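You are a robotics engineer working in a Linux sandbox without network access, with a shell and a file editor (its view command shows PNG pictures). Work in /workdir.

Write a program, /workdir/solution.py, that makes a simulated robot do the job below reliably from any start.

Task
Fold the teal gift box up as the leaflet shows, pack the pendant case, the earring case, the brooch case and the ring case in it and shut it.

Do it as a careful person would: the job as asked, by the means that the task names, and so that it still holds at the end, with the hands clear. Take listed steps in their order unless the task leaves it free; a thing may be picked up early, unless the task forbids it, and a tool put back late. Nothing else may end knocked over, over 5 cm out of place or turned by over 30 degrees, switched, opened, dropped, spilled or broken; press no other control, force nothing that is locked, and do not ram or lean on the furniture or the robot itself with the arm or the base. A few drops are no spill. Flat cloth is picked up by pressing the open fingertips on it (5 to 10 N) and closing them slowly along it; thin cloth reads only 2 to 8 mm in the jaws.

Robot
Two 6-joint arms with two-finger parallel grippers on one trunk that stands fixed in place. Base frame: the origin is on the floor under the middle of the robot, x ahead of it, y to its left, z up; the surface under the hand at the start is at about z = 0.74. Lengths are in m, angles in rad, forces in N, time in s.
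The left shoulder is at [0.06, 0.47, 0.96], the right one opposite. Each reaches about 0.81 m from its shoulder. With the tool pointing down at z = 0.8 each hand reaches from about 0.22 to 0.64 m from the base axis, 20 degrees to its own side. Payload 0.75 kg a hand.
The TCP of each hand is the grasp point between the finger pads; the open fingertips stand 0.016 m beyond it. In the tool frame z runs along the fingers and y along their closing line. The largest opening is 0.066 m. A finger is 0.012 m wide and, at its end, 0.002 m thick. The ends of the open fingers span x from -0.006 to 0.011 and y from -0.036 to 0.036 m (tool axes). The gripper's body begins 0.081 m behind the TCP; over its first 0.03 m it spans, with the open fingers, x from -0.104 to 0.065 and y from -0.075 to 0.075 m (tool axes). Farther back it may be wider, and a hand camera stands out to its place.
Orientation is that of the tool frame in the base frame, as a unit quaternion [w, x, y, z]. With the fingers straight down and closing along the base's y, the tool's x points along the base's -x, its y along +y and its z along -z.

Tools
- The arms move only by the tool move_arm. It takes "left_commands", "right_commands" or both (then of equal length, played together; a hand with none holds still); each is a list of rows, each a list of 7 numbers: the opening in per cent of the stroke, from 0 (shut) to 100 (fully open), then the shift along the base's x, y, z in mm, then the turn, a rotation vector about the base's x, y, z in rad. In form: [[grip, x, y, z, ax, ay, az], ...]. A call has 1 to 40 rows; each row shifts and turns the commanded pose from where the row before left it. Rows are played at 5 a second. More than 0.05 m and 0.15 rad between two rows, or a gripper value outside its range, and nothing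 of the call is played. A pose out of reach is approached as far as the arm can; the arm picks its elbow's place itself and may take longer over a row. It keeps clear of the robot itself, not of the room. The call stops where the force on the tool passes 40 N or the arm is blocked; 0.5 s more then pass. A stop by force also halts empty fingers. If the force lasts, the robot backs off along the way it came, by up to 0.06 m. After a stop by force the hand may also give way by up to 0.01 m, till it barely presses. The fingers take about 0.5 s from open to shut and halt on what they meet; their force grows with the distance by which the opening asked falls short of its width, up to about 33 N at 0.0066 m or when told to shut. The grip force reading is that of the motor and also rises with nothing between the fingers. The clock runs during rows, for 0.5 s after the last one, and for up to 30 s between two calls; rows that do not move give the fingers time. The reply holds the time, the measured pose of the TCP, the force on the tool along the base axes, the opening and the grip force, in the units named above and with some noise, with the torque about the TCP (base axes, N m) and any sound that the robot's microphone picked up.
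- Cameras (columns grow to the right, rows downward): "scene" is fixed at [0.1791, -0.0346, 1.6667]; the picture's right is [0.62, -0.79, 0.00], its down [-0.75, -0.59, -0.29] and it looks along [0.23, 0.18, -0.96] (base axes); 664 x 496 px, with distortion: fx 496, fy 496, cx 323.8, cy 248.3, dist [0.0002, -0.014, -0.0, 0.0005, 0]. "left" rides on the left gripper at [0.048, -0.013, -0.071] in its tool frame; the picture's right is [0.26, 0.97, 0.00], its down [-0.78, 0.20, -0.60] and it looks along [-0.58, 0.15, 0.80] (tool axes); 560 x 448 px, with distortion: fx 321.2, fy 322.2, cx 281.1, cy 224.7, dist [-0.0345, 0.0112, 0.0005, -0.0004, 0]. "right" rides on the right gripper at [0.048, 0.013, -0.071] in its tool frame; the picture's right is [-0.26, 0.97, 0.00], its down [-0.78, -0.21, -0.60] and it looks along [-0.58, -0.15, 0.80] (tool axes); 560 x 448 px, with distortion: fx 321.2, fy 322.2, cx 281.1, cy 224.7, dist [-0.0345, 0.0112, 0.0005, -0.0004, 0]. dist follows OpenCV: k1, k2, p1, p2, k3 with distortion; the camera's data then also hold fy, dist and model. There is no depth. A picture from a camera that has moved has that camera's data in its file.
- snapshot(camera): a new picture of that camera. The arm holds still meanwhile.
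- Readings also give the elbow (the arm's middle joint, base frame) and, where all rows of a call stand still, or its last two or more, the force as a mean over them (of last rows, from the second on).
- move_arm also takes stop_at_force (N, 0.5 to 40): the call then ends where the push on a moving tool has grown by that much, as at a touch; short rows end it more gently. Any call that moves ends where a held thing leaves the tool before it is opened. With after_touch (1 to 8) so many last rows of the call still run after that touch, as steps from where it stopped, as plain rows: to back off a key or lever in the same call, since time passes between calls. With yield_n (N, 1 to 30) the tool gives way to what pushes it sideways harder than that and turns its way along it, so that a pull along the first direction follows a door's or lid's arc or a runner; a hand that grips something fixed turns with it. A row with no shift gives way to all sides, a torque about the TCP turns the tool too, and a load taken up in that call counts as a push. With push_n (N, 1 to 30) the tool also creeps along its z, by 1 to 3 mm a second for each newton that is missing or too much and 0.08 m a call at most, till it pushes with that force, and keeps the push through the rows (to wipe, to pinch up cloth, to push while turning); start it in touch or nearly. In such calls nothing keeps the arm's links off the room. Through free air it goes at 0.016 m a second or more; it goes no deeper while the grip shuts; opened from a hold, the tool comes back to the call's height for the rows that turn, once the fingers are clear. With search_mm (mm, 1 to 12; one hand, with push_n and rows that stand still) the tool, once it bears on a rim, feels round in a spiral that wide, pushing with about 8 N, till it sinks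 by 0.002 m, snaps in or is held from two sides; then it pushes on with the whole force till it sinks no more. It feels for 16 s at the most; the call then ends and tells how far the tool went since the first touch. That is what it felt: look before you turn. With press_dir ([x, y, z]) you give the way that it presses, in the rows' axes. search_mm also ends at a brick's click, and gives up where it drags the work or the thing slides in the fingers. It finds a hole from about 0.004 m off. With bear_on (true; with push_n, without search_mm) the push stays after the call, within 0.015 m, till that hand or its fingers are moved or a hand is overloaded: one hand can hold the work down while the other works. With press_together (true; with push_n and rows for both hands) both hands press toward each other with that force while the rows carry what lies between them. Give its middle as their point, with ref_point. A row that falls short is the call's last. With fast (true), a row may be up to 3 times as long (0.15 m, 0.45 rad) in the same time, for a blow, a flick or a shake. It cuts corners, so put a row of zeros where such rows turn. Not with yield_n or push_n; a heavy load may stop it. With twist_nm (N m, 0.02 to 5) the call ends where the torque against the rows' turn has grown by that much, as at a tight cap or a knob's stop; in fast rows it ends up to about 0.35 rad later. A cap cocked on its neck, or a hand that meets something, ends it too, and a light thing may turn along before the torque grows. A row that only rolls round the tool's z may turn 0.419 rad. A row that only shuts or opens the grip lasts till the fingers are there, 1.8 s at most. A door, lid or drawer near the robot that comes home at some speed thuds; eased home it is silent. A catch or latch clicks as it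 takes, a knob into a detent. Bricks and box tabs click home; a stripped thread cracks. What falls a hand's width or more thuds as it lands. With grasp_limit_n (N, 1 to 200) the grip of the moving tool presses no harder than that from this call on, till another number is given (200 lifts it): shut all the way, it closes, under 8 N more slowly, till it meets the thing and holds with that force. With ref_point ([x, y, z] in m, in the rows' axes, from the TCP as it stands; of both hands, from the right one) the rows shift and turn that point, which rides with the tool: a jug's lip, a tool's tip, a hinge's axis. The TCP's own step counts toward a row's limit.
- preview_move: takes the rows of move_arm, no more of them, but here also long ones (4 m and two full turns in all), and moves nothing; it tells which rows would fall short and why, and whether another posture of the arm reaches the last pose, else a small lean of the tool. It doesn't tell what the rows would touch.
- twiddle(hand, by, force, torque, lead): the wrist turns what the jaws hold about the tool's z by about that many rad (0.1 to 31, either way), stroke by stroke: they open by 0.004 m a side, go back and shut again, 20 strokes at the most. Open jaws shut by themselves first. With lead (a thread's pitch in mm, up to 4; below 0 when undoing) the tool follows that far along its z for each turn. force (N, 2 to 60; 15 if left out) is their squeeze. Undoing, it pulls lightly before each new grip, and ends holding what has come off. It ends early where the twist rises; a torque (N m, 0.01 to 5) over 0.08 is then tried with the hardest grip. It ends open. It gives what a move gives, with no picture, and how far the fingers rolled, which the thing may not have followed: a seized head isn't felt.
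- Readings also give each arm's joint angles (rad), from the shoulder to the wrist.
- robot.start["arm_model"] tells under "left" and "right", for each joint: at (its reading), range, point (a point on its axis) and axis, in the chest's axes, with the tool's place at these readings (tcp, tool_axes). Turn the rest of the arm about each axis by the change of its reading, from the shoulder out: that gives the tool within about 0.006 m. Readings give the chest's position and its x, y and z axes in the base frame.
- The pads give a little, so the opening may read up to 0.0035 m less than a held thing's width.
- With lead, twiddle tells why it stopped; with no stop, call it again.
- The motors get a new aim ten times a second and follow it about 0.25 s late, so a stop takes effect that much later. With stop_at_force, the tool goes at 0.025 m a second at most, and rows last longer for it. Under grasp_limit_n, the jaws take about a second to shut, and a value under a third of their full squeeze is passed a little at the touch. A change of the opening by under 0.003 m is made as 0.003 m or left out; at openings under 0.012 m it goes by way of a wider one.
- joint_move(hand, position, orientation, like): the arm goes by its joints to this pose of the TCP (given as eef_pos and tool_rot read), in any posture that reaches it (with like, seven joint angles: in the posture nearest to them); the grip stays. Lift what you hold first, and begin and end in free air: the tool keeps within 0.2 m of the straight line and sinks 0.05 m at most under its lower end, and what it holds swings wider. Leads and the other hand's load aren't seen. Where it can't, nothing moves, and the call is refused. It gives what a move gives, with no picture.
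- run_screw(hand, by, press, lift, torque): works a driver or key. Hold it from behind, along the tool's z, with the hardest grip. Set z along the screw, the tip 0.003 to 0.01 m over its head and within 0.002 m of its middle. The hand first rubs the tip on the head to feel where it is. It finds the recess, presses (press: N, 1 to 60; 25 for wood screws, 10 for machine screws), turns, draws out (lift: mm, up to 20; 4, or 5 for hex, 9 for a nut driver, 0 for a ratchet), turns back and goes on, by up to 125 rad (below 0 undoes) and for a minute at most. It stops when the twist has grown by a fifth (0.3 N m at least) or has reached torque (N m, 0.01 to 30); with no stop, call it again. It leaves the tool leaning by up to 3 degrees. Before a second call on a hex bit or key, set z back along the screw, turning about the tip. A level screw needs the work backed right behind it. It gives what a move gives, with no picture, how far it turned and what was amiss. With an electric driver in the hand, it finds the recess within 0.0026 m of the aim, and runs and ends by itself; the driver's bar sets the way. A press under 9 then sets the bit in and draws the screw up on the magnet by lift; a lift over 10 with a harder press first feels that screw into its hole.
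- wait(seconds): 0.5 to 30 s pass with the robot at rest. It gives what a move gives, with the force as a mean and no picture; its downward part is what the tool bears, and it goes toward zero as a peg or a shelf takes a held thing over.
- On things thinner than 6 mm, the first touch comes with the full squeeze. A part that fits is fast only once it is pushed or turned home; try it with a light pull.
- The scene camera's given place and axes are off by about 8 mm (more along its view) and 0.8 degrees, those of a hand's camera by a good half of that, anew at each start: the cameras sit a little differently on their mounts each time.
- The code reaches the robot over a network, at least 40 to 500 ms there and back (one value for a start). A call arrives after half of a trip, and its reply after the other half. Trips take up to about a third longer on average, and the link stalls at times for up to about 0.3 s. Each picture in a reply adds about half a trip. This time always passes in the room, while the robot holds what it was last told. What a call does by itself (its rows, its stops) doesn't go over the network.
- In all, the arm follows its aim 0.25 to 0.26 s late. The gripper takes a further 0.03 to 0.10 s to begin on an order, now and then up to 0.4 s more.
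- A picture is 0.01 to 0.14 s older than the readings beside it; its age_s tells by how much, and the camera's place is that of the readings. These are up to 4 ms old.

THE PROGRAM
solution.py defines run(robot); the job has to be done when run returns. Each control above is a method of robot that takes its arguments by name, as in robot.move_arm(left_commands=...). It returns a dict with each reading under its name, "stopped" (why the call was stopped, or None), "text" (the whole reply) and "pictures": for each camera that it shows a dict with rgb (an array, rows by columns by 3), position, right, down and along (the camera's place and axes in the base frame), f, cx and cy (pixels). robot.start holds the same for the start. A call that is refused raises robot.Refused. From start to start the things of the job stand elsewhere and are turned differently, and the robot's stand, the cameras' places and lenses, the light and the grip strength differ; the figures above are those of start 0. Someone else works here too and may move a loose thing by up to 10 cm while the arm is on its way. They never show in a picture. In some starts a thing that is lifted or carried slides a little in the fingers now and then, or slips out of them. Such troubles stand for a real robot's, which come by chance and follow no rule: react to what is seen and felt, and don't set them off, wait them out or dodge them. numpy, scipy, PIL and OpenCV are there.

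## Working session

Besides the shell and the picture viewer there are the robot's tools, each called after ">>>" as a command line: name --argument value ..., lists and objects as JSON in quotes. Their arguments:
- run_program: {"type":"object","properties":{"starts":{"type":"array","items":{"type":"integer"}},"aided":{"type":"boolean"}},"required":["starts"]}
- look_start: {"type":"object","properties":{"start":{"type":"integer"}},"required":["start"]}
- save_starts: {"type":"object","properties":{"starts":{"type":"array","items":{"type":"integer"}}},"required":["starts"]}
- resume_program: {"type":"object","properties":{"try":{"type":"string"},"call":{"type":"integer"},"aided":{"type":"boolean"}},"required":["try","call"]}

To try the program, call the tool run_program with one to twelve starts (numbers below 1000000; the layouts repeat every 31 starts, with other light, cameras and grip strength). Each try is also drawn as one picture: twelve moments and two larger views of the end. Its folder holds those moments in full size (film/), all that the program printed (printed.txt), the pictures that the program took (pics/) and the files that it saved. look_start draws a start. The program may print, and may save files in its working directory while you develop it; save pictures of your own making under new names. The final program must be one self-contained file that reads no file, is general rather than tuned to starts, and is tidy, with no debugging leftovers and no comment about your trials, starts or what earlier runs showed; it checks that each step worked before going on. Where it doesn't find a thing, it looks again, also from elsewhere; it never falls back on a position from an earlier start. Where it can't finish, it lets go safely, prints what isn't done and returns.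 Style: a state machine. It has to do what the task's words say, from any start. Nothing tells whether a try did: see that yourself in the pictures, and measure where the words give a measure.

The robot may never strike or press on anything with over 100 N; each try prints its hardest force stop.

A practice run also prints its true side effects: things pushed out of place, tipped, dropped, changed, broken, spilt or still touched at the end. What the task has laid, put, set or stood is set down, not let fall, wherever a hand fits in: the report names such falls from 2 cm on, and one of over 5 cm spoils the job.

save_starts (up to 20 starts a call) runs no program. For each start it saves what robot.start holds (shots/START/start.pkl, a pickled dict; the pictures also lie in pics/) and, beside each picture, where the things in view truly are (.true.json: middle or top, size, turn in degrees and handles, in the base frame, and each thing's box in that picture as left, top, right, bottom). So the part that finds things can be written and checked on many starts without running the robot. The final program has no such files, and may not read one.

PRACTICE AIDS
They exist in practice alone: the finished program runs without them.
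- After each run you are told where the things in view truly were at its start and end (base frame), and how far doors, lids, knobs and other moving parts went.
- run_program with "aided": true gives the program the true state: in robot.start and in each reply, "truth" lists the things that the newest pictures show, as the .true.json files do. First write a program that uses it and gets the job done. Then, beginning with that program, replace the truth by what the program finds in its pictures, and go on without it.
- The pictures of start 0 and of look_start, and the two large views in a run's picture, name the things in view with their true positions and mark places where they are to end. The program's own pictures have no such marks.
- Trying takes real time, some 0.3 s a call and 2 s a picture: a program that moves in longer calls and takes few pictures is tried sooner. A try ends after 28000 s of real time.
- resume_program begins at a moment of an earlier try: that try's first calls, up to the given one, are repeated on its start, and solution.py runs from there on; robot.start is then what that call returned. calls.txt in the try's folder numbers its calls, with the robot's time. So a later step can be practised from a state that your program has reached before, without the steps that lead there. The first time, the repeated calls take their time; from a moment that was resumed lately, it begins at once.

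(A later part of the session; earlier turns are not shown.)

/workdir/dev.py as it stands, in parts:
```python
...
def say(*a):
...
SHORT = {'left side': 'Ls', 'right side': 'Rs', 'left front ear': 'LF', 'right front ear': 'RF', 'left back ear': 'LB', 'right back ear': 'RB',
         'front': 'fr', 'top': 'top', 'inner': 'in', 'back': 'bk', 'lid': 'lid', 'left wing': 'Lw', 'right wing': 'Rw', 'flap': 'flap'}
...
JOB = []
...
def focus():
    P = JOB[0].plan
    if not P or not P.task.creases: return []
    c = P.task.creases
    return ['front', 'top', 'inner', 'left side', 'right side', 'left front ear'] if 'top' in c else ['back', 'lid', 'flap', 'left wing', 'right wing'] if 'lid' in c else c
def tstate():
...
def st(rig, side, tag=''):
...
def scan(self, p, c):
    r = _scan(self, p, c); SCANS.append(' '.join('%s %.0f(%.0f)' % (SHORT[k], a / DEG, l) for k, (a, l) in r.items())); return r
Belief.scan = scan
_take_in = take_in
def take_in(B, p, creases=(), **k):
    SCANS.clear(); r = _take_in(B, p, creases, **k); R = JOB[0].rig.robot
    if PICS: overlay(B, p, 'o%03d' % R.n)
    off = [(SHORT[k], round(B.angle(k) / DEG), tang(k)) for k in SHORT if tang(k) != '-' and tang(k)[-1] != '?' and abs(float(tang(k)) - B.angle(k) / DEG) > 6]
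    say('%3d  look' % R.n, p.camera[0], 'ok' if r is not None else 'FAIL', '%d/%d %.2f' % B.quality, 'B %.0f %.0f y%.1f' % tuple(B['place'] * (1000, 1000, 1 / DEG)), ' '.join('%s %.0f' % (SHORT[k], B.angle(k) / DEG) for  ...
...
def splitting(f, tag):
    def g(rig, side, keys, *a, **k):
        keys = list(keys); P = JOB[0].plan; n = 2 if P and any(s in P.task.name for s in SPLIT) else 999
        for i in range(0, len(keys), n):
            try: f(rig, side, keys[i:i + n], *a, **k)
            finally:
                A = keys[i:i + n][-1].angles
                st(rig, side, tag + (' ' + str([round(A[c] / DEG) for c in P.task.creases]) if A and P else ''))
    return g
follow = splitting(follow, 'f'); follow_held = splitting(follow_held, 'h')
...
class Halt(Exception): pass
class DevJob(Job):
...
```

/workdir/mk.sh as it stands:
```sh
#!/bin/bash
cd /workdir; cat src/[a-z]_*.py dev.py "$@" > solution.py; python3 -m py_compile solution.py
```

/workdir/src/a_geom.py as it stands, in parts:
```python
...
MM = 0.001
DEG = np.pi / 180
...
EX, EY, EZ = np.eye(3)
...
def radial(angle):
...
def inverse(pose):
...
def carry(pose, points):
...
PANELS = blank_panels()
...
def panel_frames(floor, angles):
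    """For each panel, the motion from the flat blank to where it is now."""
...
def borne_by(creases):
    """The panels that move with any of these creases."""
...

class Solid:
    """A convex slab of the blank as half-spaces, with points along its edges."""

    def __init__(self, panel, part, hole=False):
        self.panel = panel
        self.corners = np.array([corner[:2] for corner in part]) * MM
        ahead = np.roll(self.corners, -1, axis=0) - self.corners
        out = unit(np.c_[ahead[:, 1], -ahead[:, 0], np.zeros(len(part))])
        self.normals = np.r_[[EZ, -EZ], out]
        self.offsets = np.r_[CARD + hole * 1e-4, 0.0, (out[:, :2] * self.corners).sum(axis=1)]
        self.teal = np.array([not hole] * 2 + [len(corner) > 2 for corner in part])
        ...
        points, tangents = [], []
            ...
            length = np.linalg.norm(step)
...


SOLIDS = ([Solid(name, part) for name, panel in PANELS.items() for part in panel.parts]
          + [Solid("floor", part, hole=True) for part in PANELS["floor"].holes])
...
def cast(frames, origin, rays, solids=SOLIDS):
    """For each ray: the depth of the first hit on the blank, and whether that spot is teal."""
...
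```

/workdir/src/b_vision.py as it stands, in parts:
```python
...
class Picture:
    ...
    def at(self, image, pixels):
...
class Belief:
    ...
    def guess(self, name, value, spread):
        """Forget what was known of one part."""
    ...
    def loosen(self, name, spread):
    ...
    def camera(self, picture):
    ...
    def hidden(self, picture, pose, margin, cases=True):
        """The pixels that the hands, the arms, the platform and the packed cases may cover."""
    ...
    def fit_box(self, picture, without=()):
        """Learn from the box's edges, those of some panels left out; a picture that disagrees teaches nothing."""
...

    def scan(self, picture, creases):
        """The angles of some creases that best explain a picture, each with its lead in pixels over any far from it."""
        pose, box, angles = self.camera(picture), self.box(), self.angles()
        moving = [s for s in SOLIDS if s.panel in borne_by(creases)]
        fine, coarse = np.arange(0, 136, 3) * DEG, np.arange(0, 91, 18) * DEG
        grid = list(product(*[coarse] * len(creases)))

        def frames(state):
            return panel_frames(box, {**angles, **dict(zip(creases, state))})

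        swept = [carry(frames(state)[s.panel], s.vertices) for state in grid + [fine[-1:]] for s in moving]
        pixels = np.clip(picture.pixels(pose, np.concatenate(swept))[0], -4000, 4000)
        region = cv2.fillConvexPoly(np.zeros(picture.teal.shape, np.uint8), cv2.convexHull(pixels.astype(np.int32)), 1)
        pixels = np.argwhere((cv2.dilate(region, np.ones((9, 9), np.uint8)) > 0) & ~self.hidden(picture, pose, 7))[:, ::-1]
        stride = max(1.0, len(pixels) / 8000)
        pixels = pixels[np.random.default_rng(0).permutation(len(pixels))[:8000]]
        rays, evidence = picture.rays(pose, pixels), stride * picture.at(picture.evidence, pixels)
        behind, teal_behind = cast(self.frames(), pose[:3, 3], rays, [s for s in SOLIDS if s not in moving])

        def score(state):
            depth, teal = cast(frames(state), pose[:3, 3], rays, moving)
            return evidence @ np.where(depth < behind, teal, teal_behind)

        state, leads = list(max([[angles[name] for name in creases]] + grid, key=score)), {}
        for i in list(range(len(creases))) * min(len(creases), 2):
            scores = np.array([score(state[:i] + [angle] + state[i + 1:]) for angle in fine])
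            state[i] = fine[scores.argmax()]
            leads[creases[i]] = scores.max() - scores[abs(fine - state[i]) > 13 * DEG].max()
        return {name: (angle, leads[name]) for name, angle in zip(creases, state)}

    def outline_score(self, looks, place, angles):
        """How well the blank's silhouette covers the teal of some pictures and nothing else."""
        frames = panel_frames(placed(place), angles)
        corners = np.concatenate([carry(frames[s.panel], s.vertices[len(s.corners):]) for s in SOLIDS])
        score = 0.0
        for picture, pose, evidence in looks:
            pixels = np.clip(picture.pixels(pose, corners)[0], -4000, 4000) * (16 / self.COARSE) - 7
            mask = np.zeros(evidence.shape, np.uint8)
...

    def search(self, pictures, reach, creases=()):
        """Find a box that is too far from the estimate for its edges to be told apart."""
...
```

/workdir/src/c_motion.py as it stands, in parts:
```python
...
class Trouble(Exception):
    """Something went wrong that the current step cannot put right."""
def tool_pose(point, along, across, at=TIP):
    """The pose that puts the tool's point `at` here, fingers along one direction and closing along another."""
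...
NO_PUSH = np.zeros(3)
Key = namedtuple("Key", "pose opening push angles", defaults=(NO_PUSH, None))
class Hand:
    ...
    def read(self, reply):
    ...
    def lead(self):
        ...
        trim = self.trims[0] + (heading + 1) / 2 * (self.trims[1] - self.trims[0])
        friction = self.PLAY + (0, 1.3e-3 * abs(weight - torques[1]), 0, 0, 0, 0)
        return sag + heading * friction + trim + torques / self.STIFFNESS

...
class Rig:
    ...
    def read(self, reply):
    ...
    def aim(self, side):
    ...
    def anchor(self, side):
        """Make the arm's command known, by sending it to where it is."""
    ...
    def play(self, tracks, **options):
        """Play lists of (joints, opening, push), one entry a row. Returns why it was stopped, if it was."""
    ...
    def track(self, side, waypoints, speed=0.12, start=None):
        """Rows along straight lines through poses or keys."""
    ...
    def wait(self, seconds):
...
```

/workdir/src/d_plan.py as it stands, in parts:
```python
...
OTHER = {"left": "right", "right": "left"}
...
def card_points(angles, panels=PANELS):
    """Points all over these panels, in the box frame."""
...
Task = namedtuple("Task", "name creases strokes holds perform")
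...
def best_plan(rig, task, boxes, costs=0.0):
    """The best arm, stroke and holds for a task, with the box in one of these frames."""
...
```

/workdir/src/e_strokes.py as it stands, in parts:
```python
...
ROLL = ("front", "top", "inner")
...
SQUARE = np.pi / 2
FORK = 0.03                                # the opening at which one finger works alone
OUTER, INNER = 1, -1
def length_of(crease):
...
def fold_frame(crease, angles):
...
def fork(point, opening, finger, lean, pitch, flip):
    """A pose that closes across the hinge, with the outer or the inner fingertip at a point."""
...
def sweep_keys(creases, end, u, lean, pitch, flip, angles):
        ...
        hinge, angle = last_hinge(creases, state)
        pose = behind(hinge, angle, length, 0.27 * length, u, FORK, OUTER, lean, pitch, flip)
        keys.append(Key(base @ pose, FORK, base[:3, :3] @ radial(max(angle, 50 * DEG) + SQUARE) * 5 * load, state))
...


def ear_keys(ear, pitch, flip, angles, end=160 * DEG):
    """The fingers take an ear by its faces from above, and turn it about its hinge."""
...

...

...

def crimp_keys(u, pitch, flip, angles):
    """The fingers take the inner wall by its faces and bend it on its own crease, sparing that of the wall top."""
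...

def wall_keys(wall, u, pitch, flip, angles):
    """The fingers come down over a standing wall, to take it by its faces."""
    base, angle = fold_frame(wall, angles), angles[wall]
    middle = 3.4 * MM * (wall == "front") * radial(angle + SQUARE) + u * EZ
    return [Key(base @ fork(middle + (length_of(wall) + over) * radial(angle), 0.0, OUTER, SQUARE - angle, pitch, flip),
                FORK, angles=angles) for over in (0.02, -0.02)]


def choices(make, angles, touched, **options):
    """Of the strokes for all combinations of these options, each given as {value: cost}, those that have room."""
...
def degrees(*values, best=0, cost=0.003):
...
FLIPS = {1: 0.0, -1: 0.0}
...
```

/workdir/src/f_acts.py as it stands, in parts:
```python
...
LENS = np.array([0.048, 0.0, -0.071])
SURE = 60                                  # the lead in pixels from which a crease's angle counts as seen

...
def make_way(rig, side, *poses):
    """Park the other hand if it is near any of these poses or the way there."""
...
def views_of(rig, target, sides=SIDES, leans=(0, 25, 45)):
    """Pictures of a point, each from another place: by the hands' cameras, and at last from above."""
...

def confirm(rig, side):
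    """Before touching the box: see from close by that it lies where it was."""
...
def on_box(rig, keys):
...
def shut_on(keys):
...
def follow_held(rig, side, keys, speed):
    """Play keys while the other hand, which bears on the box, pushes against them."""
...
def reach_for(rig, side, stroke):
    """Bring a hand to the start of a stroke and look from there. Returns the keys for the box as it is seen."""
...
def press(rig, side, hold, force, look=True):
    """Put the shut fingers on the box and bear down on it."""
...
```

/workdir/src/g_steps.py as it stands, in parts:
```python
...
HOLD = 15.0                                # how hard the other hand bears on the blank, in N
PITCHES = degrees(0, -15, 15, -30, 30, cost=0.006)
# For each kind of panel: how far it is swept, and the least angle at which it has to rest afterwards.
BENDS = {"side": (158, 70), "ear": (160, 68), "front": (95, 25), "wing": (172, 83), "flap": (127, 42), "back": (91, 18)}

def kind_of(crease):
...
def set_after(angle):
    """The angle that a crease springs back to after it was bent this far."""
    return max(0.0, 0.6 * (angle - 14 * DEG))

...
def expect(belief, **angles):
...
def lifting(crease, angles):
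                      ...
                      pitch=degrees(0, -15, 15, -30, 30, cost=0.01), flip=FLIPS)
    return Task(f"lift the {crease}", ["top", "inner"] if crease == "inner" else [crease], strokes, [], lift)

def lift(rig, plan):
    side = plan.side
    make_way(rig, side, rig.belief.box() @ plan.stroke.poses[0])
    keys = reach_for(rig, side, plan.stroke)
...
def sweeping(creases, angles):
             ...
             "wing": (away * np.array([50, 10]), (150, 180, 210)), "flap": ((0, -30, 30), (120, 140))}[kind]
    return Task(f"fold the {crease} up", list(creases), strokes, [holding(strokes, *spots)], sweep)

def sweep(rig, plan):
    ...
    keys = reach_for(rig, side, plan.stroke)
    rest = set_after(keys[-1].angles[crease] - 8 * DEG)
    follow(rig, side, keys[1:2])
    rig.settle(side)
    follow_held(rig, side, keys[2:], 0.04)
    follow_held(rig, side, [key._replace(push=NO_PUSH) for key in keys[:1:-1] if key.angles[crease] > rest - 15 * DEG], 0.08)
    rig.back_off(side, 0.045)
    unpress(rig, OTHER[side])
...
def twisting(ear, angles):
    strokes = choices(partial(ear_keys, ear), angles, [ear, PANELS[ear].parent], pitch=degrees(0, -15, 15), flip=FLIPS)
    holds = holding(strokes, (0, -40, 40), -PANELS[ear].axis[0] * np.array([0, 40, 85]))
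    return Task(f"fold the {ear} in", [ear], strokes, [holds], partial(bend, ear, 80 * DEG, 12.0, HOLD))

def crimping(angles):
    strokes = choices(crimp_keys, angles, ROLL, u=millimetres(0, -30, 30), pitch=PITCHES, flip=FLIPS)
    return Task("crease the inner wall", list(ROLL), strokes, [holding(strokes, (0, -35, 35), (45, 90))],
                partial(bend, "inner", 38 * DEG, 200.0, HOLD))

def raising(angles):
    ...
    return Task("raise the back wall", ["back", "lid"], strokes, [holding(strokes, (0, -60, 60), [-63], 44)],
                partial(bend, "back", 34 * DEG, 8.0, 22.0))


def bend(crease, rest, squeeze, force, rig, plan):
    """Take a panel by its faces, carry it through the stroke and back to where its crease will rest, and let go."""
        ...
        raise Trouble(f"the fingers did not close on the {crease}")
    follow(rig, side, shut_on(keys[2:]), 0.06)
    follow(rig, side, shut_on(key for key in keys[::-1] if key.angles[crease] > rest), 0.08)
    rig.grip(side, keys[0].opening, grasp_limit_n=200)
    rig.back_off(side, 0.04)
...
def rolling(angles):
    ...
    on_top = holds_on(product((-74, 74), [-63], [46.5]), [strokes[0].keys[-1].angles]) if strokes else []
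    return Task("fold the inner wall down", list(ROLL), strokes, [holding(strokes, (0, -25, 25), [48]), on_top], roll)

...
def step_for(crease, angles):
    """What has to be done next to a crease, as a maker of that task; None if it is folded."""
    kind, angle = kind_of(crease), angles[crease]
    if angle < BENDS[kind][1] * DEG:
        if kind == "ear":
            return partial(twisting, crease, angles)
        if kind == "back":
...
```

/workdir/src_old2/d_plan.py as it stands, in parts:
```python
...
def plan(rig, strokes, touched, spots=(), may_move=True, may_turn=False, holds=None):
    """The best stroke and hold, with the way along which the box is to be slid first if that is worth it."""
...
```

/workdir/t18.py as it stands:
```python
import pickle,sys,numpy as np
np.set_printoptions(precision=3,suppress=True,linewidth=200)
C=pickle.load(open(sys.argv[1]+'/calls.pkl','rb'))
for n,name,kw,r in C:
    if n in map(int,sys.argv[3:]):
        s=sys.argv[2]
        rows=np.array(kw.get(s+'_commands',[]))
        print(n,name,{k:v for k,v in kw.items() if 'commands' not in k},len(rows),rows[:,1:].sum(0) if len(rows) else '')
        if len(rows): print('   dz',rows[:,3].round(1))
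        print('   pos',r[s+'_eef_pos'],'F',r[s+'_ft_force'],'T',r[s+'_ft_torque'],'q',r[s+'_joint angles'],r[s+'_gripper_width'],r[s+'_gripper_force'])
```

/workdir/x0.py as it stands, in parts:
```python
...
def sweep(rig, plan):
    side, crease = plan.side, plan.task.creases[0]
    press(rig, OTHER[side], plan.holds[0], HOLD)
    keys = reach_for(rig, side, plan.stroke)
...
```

```bash
cd /workdir && cat > ed.py <<'EOF'
def rep(path, old, new, count=1):
    s = open('/workdir/src/' + path).read()
    assert old in s, (path, old)
    assert count != 1 or s.count(old) == 1, ('multiple', path, old)
    open('/workdir/src/' + path, 'w').write(s.replace(old, new))
def between(path, a, b, new):
    s = open('/workdir/src/' + path).read()
    i = s.index(a); j = s.index(b, i) if b else len(s)
    open('/workdir/src/' + path, 'w').write(s[:i] + new + s[j:])
EOF
python3 - <<'EOF'
from ed import *
rep('a_geom.py', '''class Solid:''', '''def with_top(angles):
    """These angles and that of the wall top, which is too narrow to see and goes with the inner wall's."""
    return {**angles, "top": np.clip(1.63 * (angles["inner"] - 49 * DEG), 0, 82 * DEG)} if "inner" in angles else angles


class Solid:''')
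between('b_vision.py', '    def scan(self', '    def outline_score', '''    def scan(self, picture, creases):
        """The angles of some creases that best explain a picture.

        Each comes with its lead over any angle far from it, as a share of the panel's size in the picture.
        """
        pose, box, angles = self.camera(picture), self.box(), self.angles()
        moving = [s for s in SOLIDS if s.panel in borne_by(with_top(dict.fromkeys(creases, 0.0)))]
        fine, coarse = np.arange(0, 136, 3) * DEG, np.arange(0, 91, 18) * DEG
        grid = list(product(*[coarse] * len(creases)))

        def frames(state):
            return panel_frames(box, {**angles, **with_top(dict(zip(creases, state)))})

        swept = [carry(frames(state)[s.panel], s.vertices) for state in grid + [fine[-1:]] for s in moving]
        pixels = np.clip(picture.pixels(pose, np.concatenate(swept))[0], -4000, 4000)
        region = cv2.fillConvexPoly(np.zeros(picture.teal.shape, np.uint8), cv2.convexHull(pixels.astype(np.int32)), 1)
        pixels = np.argwhere((cv2.dilate(region, np.ones((9, 9), np.uint8)) > 0) & ~self.hidden(picture, pose, 7))[:, ::-1]
        stride = max(1.0, len(pixels) / 8000)
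        pixels = pixels[np.random.default_rng(0).permutation(len(pixels))[:8000]]
        rays, evidence = picture.rays(pose, pixels), stride * picture.at(picture.evidence, pixels)
        behind, teal_behind = cast(self.frames(), pose[:3, 3], rays, [s for s in SOLIDS if s not in moving])

        def score(state):
            depth, teal = cast(frames(state), pose[:3, 3], rays, moving)
            return evidence @ np.where(depth < behind, teal, teal_behind)

        state, leads = list(max([[angles[name] for name in creases]] + grid, key=score)), {}
        for i in list(range(len(creases))) * min(len(creases), 2):
            scores = np.array([score(state[:i] + [angle] + state[i + 1:]) for angle in fine])
            state[i] = fine[scores.argmax()]
            solid = next(s for s in moving if s.panel == creases[i])
            depth = picture.pixels(pose, carry(frames(state)[solid.panel], solid.vertices))[1].mean()
            size = ConvexHull(solid.corners).volume * picture.focal.prod() / depth ** 2
            leads[creases[i]] = (scores.max() - scores[abs(fine - state[i]) > 13 * DEG].max()) / size
        return {name: (angle, leads[name]) for name, angle in zip(creases, state)}

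''')
rep('f_acts.py', "SURE = 60                                  # the lead in pixels from which a crease's angle counts as seen",
 "SURE = 0.05                                # the lead from which a crease's angle counts as seen")
between('f_acts.py', 'def take_in', 'def confirm', '''def take_in(belief, picture, creases=(), searches=((0.025, 15 * DEG), (0.125, 45 * DEG)), sure=SURE):
    """Bring the box's estimate up to date. Returns which of some creases showed, or None if the box did not."""
    before = belief.mean.copy(), belief.cov.copy()
    for reach in (None, *searches):
        if reach:
            belief.search([picture], reach)
        shown = {}
        if creases:
            unfitted = belief.mean.copy(), belief.cov.copy()
            belief.fit_box(picture, borne_by(creases))
            shown = {name: angle for name, (angle, lead) in belief.scan(picture, creases).items() if lead > sure}
            belief.mean, belief.cov = unfitted
        for name, angle in with_top(shown).items():
            belief.guess(name, angle, 3 * DEG)
        if belief.fit_box(picture):
            return list(shown)
        belief.mean, belief.cov = before[0].copy(), before[1].copy()
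    return None


def examine(rig, creases, side="left"):
    """Look at the box until it is found and the first of these creases shows; each further view settles it more."""
    belief = rig.belief
    panel = creases[0] if creases else "floor"
    target = carry(belief.box(), card_points(belief.angles(), [panel]).mean(axis=0))
    for count, picture in enumerate(views_of(rig, target, (side, OTHER[side]), (25, 45)), 1):
        shown = take_in(belief, picture, creases, sure=SURE / count)
        if shown is not None and set(creases[:1]) <= set(shown):
            return
    raise Trouble(f"the {panel} of the box is not to be seen")


''')
rep('e_strokes.py', '''        pose = behind(hinge, angle, length, 0.27 * length, u, FORK, OUTER, lean, pitch, flip)''',
'''        overlap = length * np.interp(angle, (35 * DEG, 60 * DEG), (0.5, 0.27))
        pose = behind(hinge, angle, length, overlap, u, FORK, OUTER, lean, pitch, flip)''')
between('e_strokes.py', 'def ear_keys', 'def crimp_keys', '''def ear_keys(ear, end, pitch, flip, angles):
    """The fingers take an ear by its faces from above, turn it about its hinge and draw its side upright by it."""
    side = PANELS[ear].parent

    def key(angle, over=0.0):
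        lean = np.interp(angle, (angles[ear], angles[ear] + 50 * DEG), (angles[side], 91 * DEG))
        state = {**angles, ear: angle, side: lean}
        base = fold_frame(ear, state)
        up = np.sign(base[2, 2]) * EZ
        height = carry(inverse(base), PANELS[side].pivot) * EZ + (23 * MM + over) * up
        along = -np.cos(pitch) * up - np.sin(pitch) * radial(angle)
        return Key(base @ tool_pose(0.032 * radial(angle) + height, along, flip * radial(angle + SQUARE)), 0.026,
                   angles=state)

    return [key(angles[ear], 0.035)] + [key(angle) for angle in np.linspace(angles[ear], end, 13)]


''')
between('e_strokes.py', 'def wall_keys', 'def choices', '''def wall_keys(wall, u, pitch, flip, angles):
    """The fingers come down over a standing wall, to take it by its faces and hold it upright."""
    base, middle = fold_frame(wall, angles), np.array([-3.4 * MM * (wall == "front"), length_of(wall), u])
    return [Key(base @ fork(middle + over * EY, 0.0, OUTER, 0.0, pitch, flip), FORK, angles=angles)
            for over in (0.02, -0.02)]


''')
rep('g_steps.py', '''# For each kind of panel: how far it is swept, and the least angle at which it has to rest afterwards.
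BENDS = {"side": (158, 70), "ear": (160, 68), "front": (95, 25), "wing": (172, 83), "flap": (127, 42), "back": (91, 18)}''',
'''DWELL = 4.0                                # how long a crease is kept bent for it to take its set, in s
# For each kind of panel: how far it is bent, and the least angle at which it has to rest afterwards.
BENDS = {"side": (149, 79), "ear": (152, 72), "front": (80, 25), "wing": (163, 83), "flap": (112, 42), "back": (91, 18)}''')
rep('g_steps.py', "return max(0.0, 0.6 * (angle - 14 * DEG))", "return 0.6 * angle - 4 * DEG")
rep('g_steps.py', '''["top", "inner"] if crease == "inner" else [crease], strokes''', "[crease], strokes")
rep('g_steps.py', '''    return Task(f"fold the {crease} up", list(creases), strokes,''', '''    return Task(f"fold the {crease} up", list(creases[::2]), strokes,''')
rep('g_steps.py', '''    rest = set_after(keys[-1].angles[crease] - 8 * DEG)''', '''    rest = set_after(keys[-1].angles[crease])''')
rep('g_steps.py', '''    follow_held(rig, side, keys[2:], 0.04)
''', '''    follow_held(rig, side, keys[2:], 0.04)
    rig.wait(DWELL)
''')
rep('g_steps.py', '''    strokes = choices(partial(ear_keys, ear), angles, [ear, PANELS[ear].parent], pitch=degrees(0, -15, 15), flip=FLIPS)''',
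'''    strokes = choices(partial(ear_keys, ear, BENDS["ear"][0] * DEG), angles, [ear, PANELS[ear].parent],
                      pitch=degrees(0, -15, 15), flip=FLIPS)''')
rep('g_steps.py', "partial(bend, ear, 80 * DEG, 12.0, HOLD)", "partial(bend, 84 * DEG, 12.0, HOLD, DWELL)")
rep('g_steps.py', '''"crease the inner wall", list(ROLL), strokes''', '''"crease the inner wall", ["inner", "front"], strokes''')
rep('g_steps.py', '''partial(bend, "inner", 38 * DEG, 200.0, HOLD)''', "partial(bend, 44 * DEG, 200.0, HOLD, DWELL)")
rep('g_steps.py', '''partial(bend, "back", 34 * DEG, 8.0, 22.0)''', "partial(bend, 34 * DEG, 8.0, 22.0, 0.5)")
rep('g_steps.py', '''def bend(crease, rest, squeeze, force, rig, plan):''', '''def bend(rest, squeeze, force, dwell, rig, plan):''')
rep('g_steps.py', '''    side = plan.side
    press(rig, OTHER[side], plan.holds[0], force)''', '''    side, crease = plan.side, plan.task.creases[0]
    press(rig, OTHER[side], plan.holds[0], force)''')
rep('g_steps.py', '''    follow(rig, side, shut_on(keys[2:]), 0.06)
''', '''    follow(rig, side, shut_on(keys[2:]), 0.06)
    rig.wait(dwell)
''')
rep('g_steps.py', '''"fold the inner wall down", list(ROLL), strokes''', '''"fold the inner wall down", ["front", "inner"], strokes''')
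rep('g_steps.py', '''    kind, angle = kind_of(crease), angles[crease]
    if angle < BENDS[kind][1] * DEG:''', '''    kind, angle = kind_of(crease), angles[crease]
    if kind == "side" and any(angles[ear] > 30 * DEG for ear in borne_by([crease])[1:]):
        return None
    if angle < BENDS[kind][1] * DEG:''')
s=open('dev.py').read()
s=s.replace("'%s %.0f(%.0f)' % (SHORT[k], a / DEG, l)","'%s %.0f(%.0f)' % (SHORT[k], a / DEG, 100 * l)").replace("if 'top' in c else","if 'inner' in c else")
s=s.replace("str([round(A[c] / DEG) for c in P.task.creases])","str([round(A[c] / DEG) for c in (ROLL if 'inner' in P.task.creases else P.task.creases)])")
open('dev.py','w').write(s)
EOF
cat > LG <<'EOF'
#!/bin/bash
# LG [run-glob] [from] [to]: condensed log
d=$(ls -d /workdir/runs/${1:-*} | tail -1)
awk -v a=${2:-0} -v b=${3:-9999} '($1+0>=a && $1+0<=b) || $1=="END" || $1 !~ /^[0-9!]/' $d/log.txt | grep -vE "== choose| case " | grep -vE "^ *[0-9]+   ([fh] |grip|both)" | grep -vE "look . ok [0-9/]+ [0-9.]+ B [-0-9]+ [-0-9]+ y[-0-9.]+   \|[^O]*$" | cut -c1-200
EOF
chmod +x LG; echo "SPLIT=('inner wall down','shut')" > x0.py && ./mk.sh x0.py && echo ok
```

```text
ok
```

>>> run_program --starts '[14]' --aided true

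```text
start 14: the program ran to its end; ended at 324 s after 163 calls; force stops 8, the hardest at 53 N; side effects: none; picture: runs/057_start14/film.png
truly, at the start (base frame, m): teal gift box middle [0.374, 0.113, 0.741], turned -55.0 degrees; pendant case middle [0.412, -0.235, 0.752], turned 6.0 degrees; teal gift box inside top [0.376, 0.114, 0.743], turned -55.0 degrees; earring case middle [0.494, -0.232, 0.752], turned -4.0 degrees; brooch case middle [0.409, -0.155, 0.752], turned -1.0 degrees; ring case middle [0.491, -0.152, 0.752], turned 10.0 degrees; order tray middle [0.451, -0.193, 0.744], turned 2.0 degrees; polishing cloth middle [0.458, -0.447, 0.756], its own corners [[0.374, -0.413, 0.741], [0.354, -0.495, 0.742], [0.524, -0.445, 0.741], [0.495, -0.322, 0.741]], 32% lying open; teal gift box front wall middle [0.303, 0.063, 0.741], turned to -0.0 degrees (shut 90.0, open 0.0); teal gift box wall top middle [0.284, 0.05, 0.741], turned to -0.0 degrees (shut 90.0, open 0.0); teal gift box inner wall middle [0.265, 0.037, 0.741], turned to 0.0 degrees (shut 90.0, open 0.0); teal gift box left front ear middle [0.241, 0.15, 0.741], turned to -0.0 degrees (shut 90.0, open 0.0); teal gift box left side middle [0.313, 0.2, 0.741], turned to 0.0 degrees (shut 90.0, open 0.0); teal gift box right front ear middle [0.363, -0.025, 0.741], turned to -0.0 degrees (shut 90.0, open 0.0); teal gift box right side middle [0.435, 0.026, 0.741], turned to 0.0 degrees (shut 90.0, open 0.0); teal gift box back wall middle [0.445, 0.163, 0.741], turned to -0.0 degrees (shut 90.0, open 0.0)
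truly, at the end (base frame, m): teal gift box middle [0.385, 0.118, 0.741], turned -55.0 degrees; pendant case middle [0.412, -0.235, 0.752], turned 6.0 degrees; teal gift box inside top [0.386, 0.119, 0.743], turned -55.0 degrees; earring case middle [0.494, -0.232, 0.752], turned -4.0 degrees; brooch case middle [0.409, -0.155, 0.752], turned -1.0 degrees; ring case middle [0.491, -0.152, 0.752], turned 10.0 degrees; polishing cloth middle [0.458, -0.447, 0.756], its own corners [[0.374, -0.413, 0.741], [0.354, -0.495, 0.742], [0.524, -0.445, 0.741], [0.495, -0.322, 0.741]], 32% lying open; folded work t-shirt middle [0.422, 0.541, 0.769], turned -89.0 degrees; folded work t-shirt middle [0.428, 0.533, 0.749], turned -91.0 degrees; teal gift box left back ear middle [0.395, 0.254, 0.747], turned to 0.1 degrees (shut 90.0, open 0.0); teal gift box left lid wing middle [0.47, 0.295, 0.742], turned to 0.0 degrees (shut 90.0, open 0.0); teal gift box left side middle [0.324, 0.205, 0.747], turned to 16.5 degrees (shut 90.0, open 0.0); order tray middle [0.451, -0.193, 0.744], turned 2.0 degrees; teal gift box left front ear middle [0.252, 0.154, 0.747], turned to -0.0 degrees (shut 90.0, open 0.0); teal gift box back wall middle [0.456, 0.167, 0.741], turned to 0.0 degrees (shut 90.0, open 0.0); teal gift box lid middle [0.523, 0.214, 0.741], turned to -0.0 degrees (shut 90.0, open 0.0)
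truly, parts that move: teal gift box front wall turns from 90 (shut) to 0 (open) degrees: -0 at the start, -0 to 0.3 on the way, 0.2 at the end; teal gift box wall top turns from 90 (shut) to 0 (open) degrees: -0 at the start, -0 to -0 on the way, -0 at the end; teal gift box inner wall turns from 90 (shut) to 0 (open) degrees: 0 at the start, 0 to 0 on the way, -0 at the end; teal gift box left front ear turns from 90 (shut) to 0 (open) degrees: -0 at the start, -0 to -0 on the way, -0 at the end; teal gift box left side turns from 90 (shut) to 0 (open) degrees: 0 at the start, 0 to 16.6 on the way, 16.5 at the end; teal gift box right front ear turns from 90 (shut) to 0 (open) degrees: -0 at the start, -0 to 0.2 on the way, 0.2 at the end; teal gift box right side turns from 90 (shut) to 0 (open) degrees: 0 at the start, 0 to 0 on the way, 0 at the end; teal gift box back wall turns from 90 (shut) to 0 (open) degrees: -0 at the start, -0 to 0.2 on the way, 0 at the end
Not done: folding the box, packing the pendant case, packing the earring case, packing the brooch case, packing the ring case, shutting the lid (it did not work to fold the left side up).
```

```bash
cd /workdir && ./LG
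```

```text
 29 PLAN 0s lift the left side left 0.40 [0.0, 0.0, 1.0] []  
   ! 35 move_arm stopped in row 2 (left hand): the force on the tool passed its limit at 40 N (the readings are from after the stop); the commanded pose is now the measured one ['stopped in row 2 (lef
 36 TROUBLE the left hand was stopped: stopped in row 2 (left hand): the force on the tool passed its limit at 40 N (the readings are from after the stop); the commanded pose is now the measured one
 42  look s ok 257/293 1.00 B 377 105 y-55.6   | T 379 107 741 y-56 t0 Ls 17 OFF [('Ls', 0, '17')]
 44  look l ok 163/202 0.98 B 379 104 y-55.7 Ls 17 ['Ls 18(28)'] | T 379 107 741 y-56 t0 Ls 17 
 44 PLAN 1s fold the left side up left 0.23 [2.601, 0.0, 0.559, 0.524, 1.0] [([51, -44, 19], [0.349, 5.236, 1.571])]  
   ! 56 move_arm stopped in row 3 (left hand): the force on the tool passed its limit at 44 N (the readings are from after the stop); the commanded pose is now the measured one ['stopped in row 3 (lef
 58 TROUBLE the left hand was stopped: stopped in row 3 (left hand): the force on the tool passed its limit at 44 N (the readings are from after the stop); the commanded pose is now the measured one
 68  look l ok 161/201 0.99 B 380 106 y-55.7 Ls 17 ['Ls 18(24)'] | T 380 109 741 y-56 t0 Ls 17 
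 68 PLAN 1s fold the left side up left 0.23 [2.601, 0.0, 0.559, 0.524, 1.0] [([51, -44, 19], [0.349, 5.236, 1.571])]  
   ! 78 move_arm stopped in row 1 (left hand): the force on the tool passed its limit at 42 N (the readings are from after the stop); the commanded pose is now the measured one ['stopped in row 1 (lef
   ! 80 move_arm stopped in row 4 (left hand): the force on the tool passed its limit at 44 N (the readings are from after the stop); the commanded pose is now the measured one ['stopped in row 4 (lef
 82 TROUBLE the left hand was stopped: stopped in row 4 (left hand): the force on the tool passed its limit at 44 N (the readings are from after the stop); the commanded pose is now the measured one
 92  look l ok 159/197 0.99 B 380 108 y-55.7 Ls 17 ['Ls 18(26)'] | T 381 111 741 y-56 t0 Ls 17 
 92 PLAN 1s fold the left side up left 0.23 [2.601, 0.0, 0.559, 0.524, 1.0] [([51, -44, 19], [0.349, 5.236, 1.571])]  
   ! 104 move_arm stopped in row 3 (left hand): the force on the tool passed its limit at 47 N (the readings are from after the stop); the commanded pose is now the measured one ['stopped in row 3 (le
106 TROUBLE the left hand was stopped: stopped in row 3 (left hand): the force on the tool passed its limit at 47 N (the readings are from after the stop); the commanded pose is now the measured one
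116  look l ok 161/201 0.99 B 382 111 y-55.7 Ls 17 ['Ls 18(25)'] | T 383 113 742 y-56 t0 Ls 17 
116 PLAN 1s fold the left side up left 0.22 [2.601, 0.0, 0.559, 0.524, 1.0] [([51, -44, 19], [0.349, 5.236, 1.571])]  
   ! 125 move_arm stopped in row 1 (left hand): the force on the tool passed its limit at 49 N (the readings are from after the stop); the commanded pose is now the measured one ['stopped in row 1 (le
   ! 127 move_arm stopped in row 3 (left hand): the force on the tool passed its limit at 53 N (the readings are from after the stop); the commanded pose is now the measured one ['stopped in row 3 (le
129 TROUBLE the left hand was stopped: stopped in row 3 (left hand): the force on the tool passed its limit at 53 N (the readings are from after the stop); the commanded pose is now the measured one
139  look l ok 159/199 0.98 B 383 113 y-55.6 Ls 17 ['Ls 18(25)'] | T 384 116 742 y-55 t0 Ls 17 
139 PLAN 1s fold the left side up left 0.22 [2.601, 0.03, 0.559, 0.262, 1.0] [([51, -44, 19], [0.349, 5.236, 1.571])]  
   ! 147 move_arm stopped in row 3 (left hand): the force on the tool passed its limit at 49 N (the readings are from after the stop); the commanded pose is now the measured one ['stopped in row 3 (le
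148 TROUBLE the left hand was stopped: stopped in row 3 (left hand): the force on the tool passed its limit at 49 N (the readings are from after the stop); the commanded pose is now the measured one
158  look l ok 162/201 0.99 B 384 115 y-55.5 Ls 17 ['Ls 18(25)'] | T 385 118 741 y-55 t0 Ls 16 
158 PLAN 1s fold the left side up left 0.22 [2.601, 0.03, 0.559, 0.262, 1.0] [([51, -44, 19], [0.349, 5.236, 1.571])]  
158 GIVE UP it did not work to fold the left side up
END 163 {'fold the left side up': 6} ['the left hand was stopped: stopped in row 2 (left hand): the force on the tool passed its limit at 40 N (the readings are from after the stop); the commanded pos
```

```bash
cd /workdir && awk '$1>=29 && $1<=60' runs/057_start14/log.txt | cut -c1-150;  python3 t18.py runs/057_start14 left 32 33 34 35 53 54 55 56
```

```text
 29  look s ok 285/286 0.96 B 371 111 y-55.0   | T 374 113 741 y-55 t0  
 29  case s pend 0.99 [ 408.8 -238.     6.1] ([0.412, -0.235, 0.752], 6.0, 0)
 29  case s earr 0.97 [ 491.2 -235.4   -3.7] ([0.494, -0.232, 0.752], -4.0, 0)
 29  case s broo 1.00 [ 407.6 -157.2   -1.7] ([0.409, -0.155, 0.752], -1.0, 0)
 29  case s ring 0.98 [ 487.8 -155.9   10.3] ([0.491, -0.152, 0.752], 10.0, 0)
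 29 == choose t=90
 29 PLAN 0s lift the left side left 0.40 [0.0, 0.0, 1.0] []  
 31  look l ok 122/125 0.99 B 373 112 y-54.9   | T 374 113 741 y-55 t0 Ls 0 
 32   f [0] l [-98  -2   1] miss [-1.5 -1.9 -0.3] F [-7 -2 15] w 59.6 | T 373 115 741 y-55 t0 Ls 0
 33   grip 12 l [-98  -2   1] miss [-1.1 -1.8 -0.3] F [-6 -2 14] w 59.1 | T 374 114 741 y-55 t0 Ls 0
 34   f [50] l [-88  -1  15] miss [ 1.4 -1.4 -2.7] F [-4 -1  6] w 41.2 | T 374 114 741 y-55 t0 Ls 17
 36   f [50] l [-90  -2  20] miss [ 1.1  0.1 -0.7] F [ 0  0 -1] w 56.6 | T 378 109 741 y-56 t0 Ls 17
 36 TROUBLE the left hand was stopped: stopped in row 2 (left hand): the force on the tool passed its limit at 40 N (the readings are from after the s
 38   grip 200 l [-89  -1  21] miss [0.9 0.4 0.8] F [4 2 4] w 65.0 | T 379 107 741 y-56 t0 Ls 17
 42  look s ok 257/293 1.00 B 377 105 y-55.6   | T 379 107 741 y-56 t0 Ls 17 OFF [('Ls', 0, '17')]
 44  look l ok 163/202 0.98 B 379 104 y-55.7 Ls 17 ['Ls 18(28)'] | T 379 107 741 y-56 t0 Ls 17 
 44 == choose t=121
 44 PLAN 1s fold the left side up left 0.23 [2.601, 0.0, 0.559, 0.524, 1.0] [([51, -44, 19], [0.349, 5.236, 1.571])]  
 46  look r ok 61/65 0.99 B 375 105 y-55.6   | T 379 107 741 y-56 t0 Ls 17 
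 49   f [17] r [ 44 -43   4] miss [-0.2 -2.  -0.1] F [ 1 -2 12] w 0.0 | T 380 109 741 y-56 t0 Ls 17
 51  look l ok 83/86 0.99 B 379 108 y-55.3   | T 380 109 741 y-56 t0 Ls 17 
 52   f [17] l [-114    1   12] miss [0.  1.1 0.8] F [-11   0  11] w 30.0 | T 380 109 741 y-56 t0 Ls 17
 58   h [149] l [-111    2   12] miss [0.4 0.1 0. ] F [-1  0  1] w 29.7 | T 380 109 741 y-56 t0 Ls 17
 58 TROUBLE the left hand was stopped: stopped in row 3 (left hand): the force on the tool passed its limit at 44 N (the readings are from after the s
 60   grip 200 l [-111    2   12] miss [0.1 0.  0.1] F [-1 -1 -1] w 29.7 | T 380 109 741 y-56 t0 Ls 17
32 move_arm {} 15 [  0.568   1.763 -35.05    0.012   0.017   0.004]
   dz [-4.7 -4.7 -4.7 -4.7 -4.7 -3.  -2.9 -1.  -1.  -0.9 -0.9 -0.9 -1.2 -2.   2.4]
   pos [0.3188, 0.1935, 0.7561] F [-5.6, 4.9, 14.7] T [-0.42, -0.26, 0.01] q [0.831, 0.489, 0.0, 2.016, -0.045, 0.604, 1.421] 0.0596 0.0
33 move_arm {'grasp_limit_n': 12} 1 [0. 0. 0. 0. 0. 0.]
   dz [0.]
   pos [0.3192, 0.1932, 0.7561] F [-4.9, 3.9, 13.6] T [-0.4, -0.29, -0.02] q [0.831, 0.49, 0.0, 2.012, -0.045, 0.606, 1.421] 0.0591 9.6
34 move_arm {} 18 [ 14.836 -14.001  14.824   0.493   0.288   0.036]
   dz [1.2 1.1 1.1 1.1 1.  1.  0.9 0.9 0.9 0.8 0.8 0.8 0.7 0.7 0.6 0.4 0.4 0.4]
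   pos [0.3339, 0.1814, 0.7669] F [-3.3, 2.5, 6.3] T [-0.19, -0.06, 0.05] q [0.867, 0.829, 0.0, 1.393, -0.11, 1.466, 1.494] 0.0412 0.1
35 move_arm {'grasp_limit_n': 200} 11 [ 1.322  1.243 54.927 -0.027 -0.025 -0.004]
   dz [-0.3  2.6  1.8  4.1  4.6  5.2  5.7  8.4  7.4  7.5  7.9]
   pos [0.3324, 0.1834, 0.7729] F [-1.5, 1.1, 7.7] T [-0.24, -0.11, 0.02] q [0.866, 0.822, 0.0, 1.391, -0.11, 1.492, 1.491] 0.065 0.1
53 move_arm {} 1 [-0.884 -0.555 -0.852  0.001  0.008  0.005]
   dz [-0.9]
   pos [0.3106, 0.2146, 0.7574] F [-7.5, 10.9, 14.6] T [0.19, 0.27, -0.06] q [0.422, 0.539, 0.0, 2.227, 1.283, 0.747, -0.332] 0.03 1.1
54 move_arm {} 1 [-0.987 -0.551 -0.85  -0.    -0.001 -0.004]
   dz [-0.9]
   pos [0.3107, 0.2145, 0.7574] F [-7.8, 14.0, 18.1] T [0.31, 0.3, -0.07] q [0.422, 0.539, 0.0, 2.227, 1.283, 0.747, -0.332] 0.0302 1.6
55 move_arm {} 1 [-1.088 -0.444 -0.851  0.     0.002 -0.002]
   dz [-0.9]
   pos [0.3108, 0.2144, 0.7574] F [-4.6, 16.6, 21.4] T [0.38, 0.39, -0.18] q [0.422, 0.539, 0.0, 2.227, 1.285, 0.747, -0.332] 0.0305 2.0
56 move_arm {} 16 [ 37.137 -53.488  15.541   0.005  -0.007   0.008]
   dz [-0.7  0.8  0.9 25.   4.9  4.8  3.9  3.9  3.  -8.  -8.  -0.9 -2.3 -3.4 -3.5 -4.8]
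   pos [0.3128, 0.2127, 0.7572] F [-11.8, 13.1, 16.9] T [0.42, 0.18, -0.09] q [0.428, 0.545, 0.0, 2.204, 1.243, 0.752, -0.272] 0.0305 2.5
```

```bash
cd /workdir && grep -ln "push_n" *.py src_old*/*.py; grep -h "push_n" e*.py src_old1/*.py | cut -c1-220 | head -12; grep -l "push_n" runs/*/calls.txt | head -20
```

```text
(no output)
```

```bash
cd /workdir && python3 - <<'EOF'
from ed import *
rep('c_motion.py', "1.3e-3 * abs(weight - torques[1])", "1.3e-3 * weight")
EOF
cat > x0.py <<'EOF'
RESUME='/workdir/runs/057_start14/ck_29.pkl'
def run_lift(rig, crease, side, F):
    angles = rig.belief.angles()
    task = lifting(crease, angles)
    for s in task.strokes: s.sides = (side,)
    plan = best_plan(rig, task, rig.belief.box()[None]); JOB[0].plan = plan
    say('plan', crease, side, plan.score)
    make_way(rig, side, rig.belief.box() @ plan.stroke.poses[0])
    keys = [k._replace(push=NO_PUSH) for k in reach_for(rig, side, plan.stroke)]
    follow(rig, side, keys[1:3], 0.025)
    P = dict(push_n=F, press_dir=[0, 0, -1])
    h = rig.hands[side]
    rig.play({side: [(h.goal, h.opening)] * 5 + rig.track(side, on_box(rig, keys[4:5]), 0.025)}, **P); st(rig, side, 'pressed')
    rig.wait(1); st(rig, side, 'waited')
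    rig.play({side: [(h.goal, h.opening)] * 4 + [(h.goal, 0.0)] + rig.track(side, on_box(rig, shut_on(keys[5:-3])), 0.025, start=Key(rig.aim(side), 0.0))}, grasp_limit_n=12, **P); st(rig, side, 'tilted')
    rig.wait(1); st(rig, side, 'waited')
    h.opening = h.width
    follow(rig, side, keys[-3:], 0.04, grasp_limit_n=200)
    rig.anchor(side); st(rig, side, 'anchored')
    rig.belief.loosen("place", [6 * MM, 6 * MM, 0.03]); expect(rig.belief, **{crease: 15 * DEG})
    examine(rig, [crease], side)
def choose(self):
    rig = self.rig
    run_lift(rig, 'left side', 'left', 16); run_lift(rig, 'right side', 'left', 16); run_lift(rig, 'inner', 'left', 16); run_lift(rig, 'left wing', 'left', 16)
    raise Halt('x')
DevJob.choose = choose
EOF
./mk.sh x0.py
```

```text
(no output)
```

>>> resume_program --try "057_start14" --call 29 --aided true

```text
start 14: the program ran to its end; ended at 117 s after 11 calls; force stops 0; side effects: none; picture: runs/058_start14/film.png
truly, at the start (base frame, m): teal gift box middle [0.374, 0.113, 0.741], turned -55.0 degrees; pendant case middle [0.412, -0.235, 0.752], turned 6.0 degrees; teal gift box inside top [0.376, 0.114, 0.743], turned -55.0 degrees; earring case middle [0.494, -0.232, 0.752], turned -4.0 degrees; brooch case middle [0.409, -0.155, 0.752], turned -1.0 degrees; ring case middle [0.491, -0.152, 0.752], turned 10.0 degrees; order tray middle [0.451, -0.193, 0.744], turned 2.0 degrees; polishing cloth middle [0.458, -0.447, 0.756], its own corners [[0.374, -0.413, 0.741], [0.354, -0.495, 0.742], [0.524, -0.445, 0.741], [0.495, -0.322, 0.741]], 32% lying open; teal gift box front wall middle [0.303, 0.063, 0.741], turned to -0.0 degrees (shut 90.0, open 0.0); teal gift box wall top middle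 [0.284, 0.05, 0.741], turned to -0.0 degrees (shut 90.0, open 0.0); teal gift box inner wall middle [0.265, 0.037, 0.741], turned to 0.0 degrees (shut 90.0, open 0.0); teal gift box left front ear middle [0.241, 0.15, 0.741], turned to -0.0 degrees (shut 90.0, open 0.0); teal gift box left side middle [0.313, 0.2, 0.741], turned to 0.0 degrees (shut 90.0, open 0.0); teal gift box right front ear middle [0.363, -0.025, 0.741], turned to -0.0 degrees (shut 90.0, open 0.0); teal gift box right side middle [0.435, 0.026, 0.741], turned to 0.0 degrees (shut 90.0, open 0.0); teal gift box back wall middle [0.445, 0.163, 0.741], turned to -0.0 degrees (shut 90.0, open 0.0)
truly, at the end (base frame, m): teal gift box middle [0.398, 0.085, 0.741], turned -55.0 degrees; pendant case middle [0.412, -0.235, 0.752], turned 6.0 degrees; teal gift box inside top [0.399, 0.086, 0.743], turned -55.0 degrees; earring case middle [0.494, -0.232, 0.752], turned -4.0 degrees; brooch case middle [0.409, -0.155, 0.752], turned -1.0 degrees; ring case middle [0.491, -0.152, 0.752], turned 10.0 degrees; teal gift box left front ear middle [0.264, 0.121, 0.742], turned to 0.7 degrees (shut 90.0, open 0.0); teal gift box left side middle [0.336, 0.172, 0.742], turned to 0.0 degrees (shut 90.0, open 0.0); teal gift box front wall middle [0.327, 0.035, 0.742], turned to 0.3 degrees (shut 90.0, open 0.0); teal gift box wall top middle [0.308, 0.021, 0.742], turned to -0.0 degrees (shut 90.0, open 0.0); teal gift box inner wall middle [0.289, 0.008, 0.742], turned to -0.0 degrees (shut 90.0, open 0.0); teal gift box left back ear middle [0.406, 0.221, 0.742], turned to 0.9 degrees (shut 90.0, open 0.0); polishing cloth middle [0.458, -0.447, 0.756], its own corners [[0.374, -0.413, 0.741], [0.354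, -0.495, 0.742], [0.524, -0.445, 0.741], [0.495, -0.322, 0.741]], 32% lying open; teal gift box back wall middle [0.468, 0.135, 0.741], turned to 0.0 degrees (shut 90.0, open 0.0); teal gift box right front ear middle [0.387, -0.053, 0.742], turned to 0.0 degrees (shut 90.0, open 0.0); teal gift box left lid wing middle [0.481, 0.262, 0.742], turned to 0.1 degrees (shut 90.0, open 0.0)
truly, parts that move: teal gift box front wall turns from 90 (shut) to 0 (open) degrees: -0 at the start, -0 to 0.3 on the way, 0.3 at the end; teal gift box wall top turns from 90 (shut) to 0 (open) degrees: -0 at the start, -0 to -0 on the way, -0 at the end; teal gift box inner wall turns from 90 (shut) to 0 (open) degrees: 0 at the start, 0 to 0 on the way, -0 at the end; teal gift box left front ear turns from 90 (shut) to 0 (open) degrees: -0 at the start, -0 to 0.7 on the way, 0.7 at the end; teal gift box left side turns from 90 (shut) to 0 (open) degrees: 0 at the start, 0 to 0 on the way, 0 at the end; teal gift box right front ear turns from 90 (shut) to 0 (open) degrees: -0 at the start, -0 to -0 on the way, 0 at the end; teal gift box right side turns from 90 (shut) to 0 (open) degrees: 0 at the start, 0 to 0 on the way, 0 at the end; teal gift box back wall turns from 90 (shut) to 0 (open) degrees: -0 at the start, -0 to -0 on the way, 0 at the end
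n()
         ~~~~~~~^^
  File "solution.py", line 2099, in run
    state = state()
  File "solution.py", line 2352, in choose
    run_lift(rig, 'left side', 'left', 16); run_lift(rig, 'right side', 'left', 16); run_lift(rig, 'inner', 'left', 16); run_lift(rig, 'left wing', 'left', 16)
                                            ~~~~~~~~^^^^^^^^^^^^^^^^^^^^^^^^^^^^^^^
  File "solution.py", line 2336, in run_lift
    make_way(rig, side, rig.belief.box() @ plan.stroke.poses[0])
                                           ^^^^^^^^^^^^^^^^^
AttributeError: 'NoneType' object has no attribute 'poses'
```

```bash
cd /workdir && cut -c1-330 $(ls -d runs/* | tail -1)/log.txt
```

```text
plan left side left 0.4
 31  look l ok 118/125 0.99 B 372 111 y-54.8   | T 374 113 741 y-55 t0 Ls 0 
 32   f [0] l [-99  -3   2] miss [ 0.1 -2.7 -0.1] F [-1  0  5] w 66.1 | T 374 113 741 y-55 t0 Ls 0
 33   pressed l [-95  -2   2] miss [ 1.3 -2.2 -0.2] F [-6 -2  4] w 59.9 | T 376 113 741 y-55 t0 Ls 0
 34   waited l [-95  -2   2] miss [ 1.7 -2.1 -0.2] F [-5 -1  4] w 59.9 | T 376 112 741 y-55 t0 Ls 0
 35   tilted l [-89  -1   3] miss [  0.7  -1.1 -13.8] F [-7 -1  3] w 0.0 | T 381 106 741 y-55 t0 Ls -0
 36   waited l [-88  -1   3] miss [  1.4  -1.1 -13.9] F [-7 -1  4] w 0.0 | T 382 106 741 y-55 t0 Ls -0
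 37   f [50] l [-95  -1  34] miss [ -0.7  -1.  -15.9] F [ 2  1 -3] w 65.8 | T 398 85 741 y-55 t0 Ls 0
 38   anchored l [-94  -1  34] miss [ 0.8 -0.   0.1] F [ 4  0 -1] w 65.8 | T 398 85 741 y-55 t0 Ls 0
 40  look l ok 111/112 0.98 B 397 85 y-54.7 Ls 2 ['Ls 78(5)', 'Ls 6(17)'] | T 398 85 741 y-55 t0 Ls 0 
plan right side left -inf
Traceback (most recent call last):
  File "solution.py", line 2324, in run
    try: job.run()
         ~~~~~~~^^
  File "solution.py", line 2099, in run
    state = state()
  File "solution.py", line 2352, in choose
    run_lift(rig, 'left side', 'left', 16); run_lift(rig, 'right side', 'left', 16); run_lift(rig, 'inner', 'left', 16); run_lift(rig, 'left wing', 'left', 16)
                                            ~~~~~~~~^^^^^^^^^^^^^^^^^^^^^^^^^^^^^^^
  File "solution.py", line 2336, in run_lift
    make_way(rig, side, rig.belief.box() @ plan.stroke.poses[0])
                                           ^^^^^^^^^^^^^^^^^
AttributeError: 'NoneType' object has no attribute 'poses'

END 40 {} [] Ls 0 Rs 0? LF 1 RF 0 LB 1 RB 0? fr 0 top -0 in -0 bk 0 lid -0? Lw 0 Rw 0? flap 0?
```

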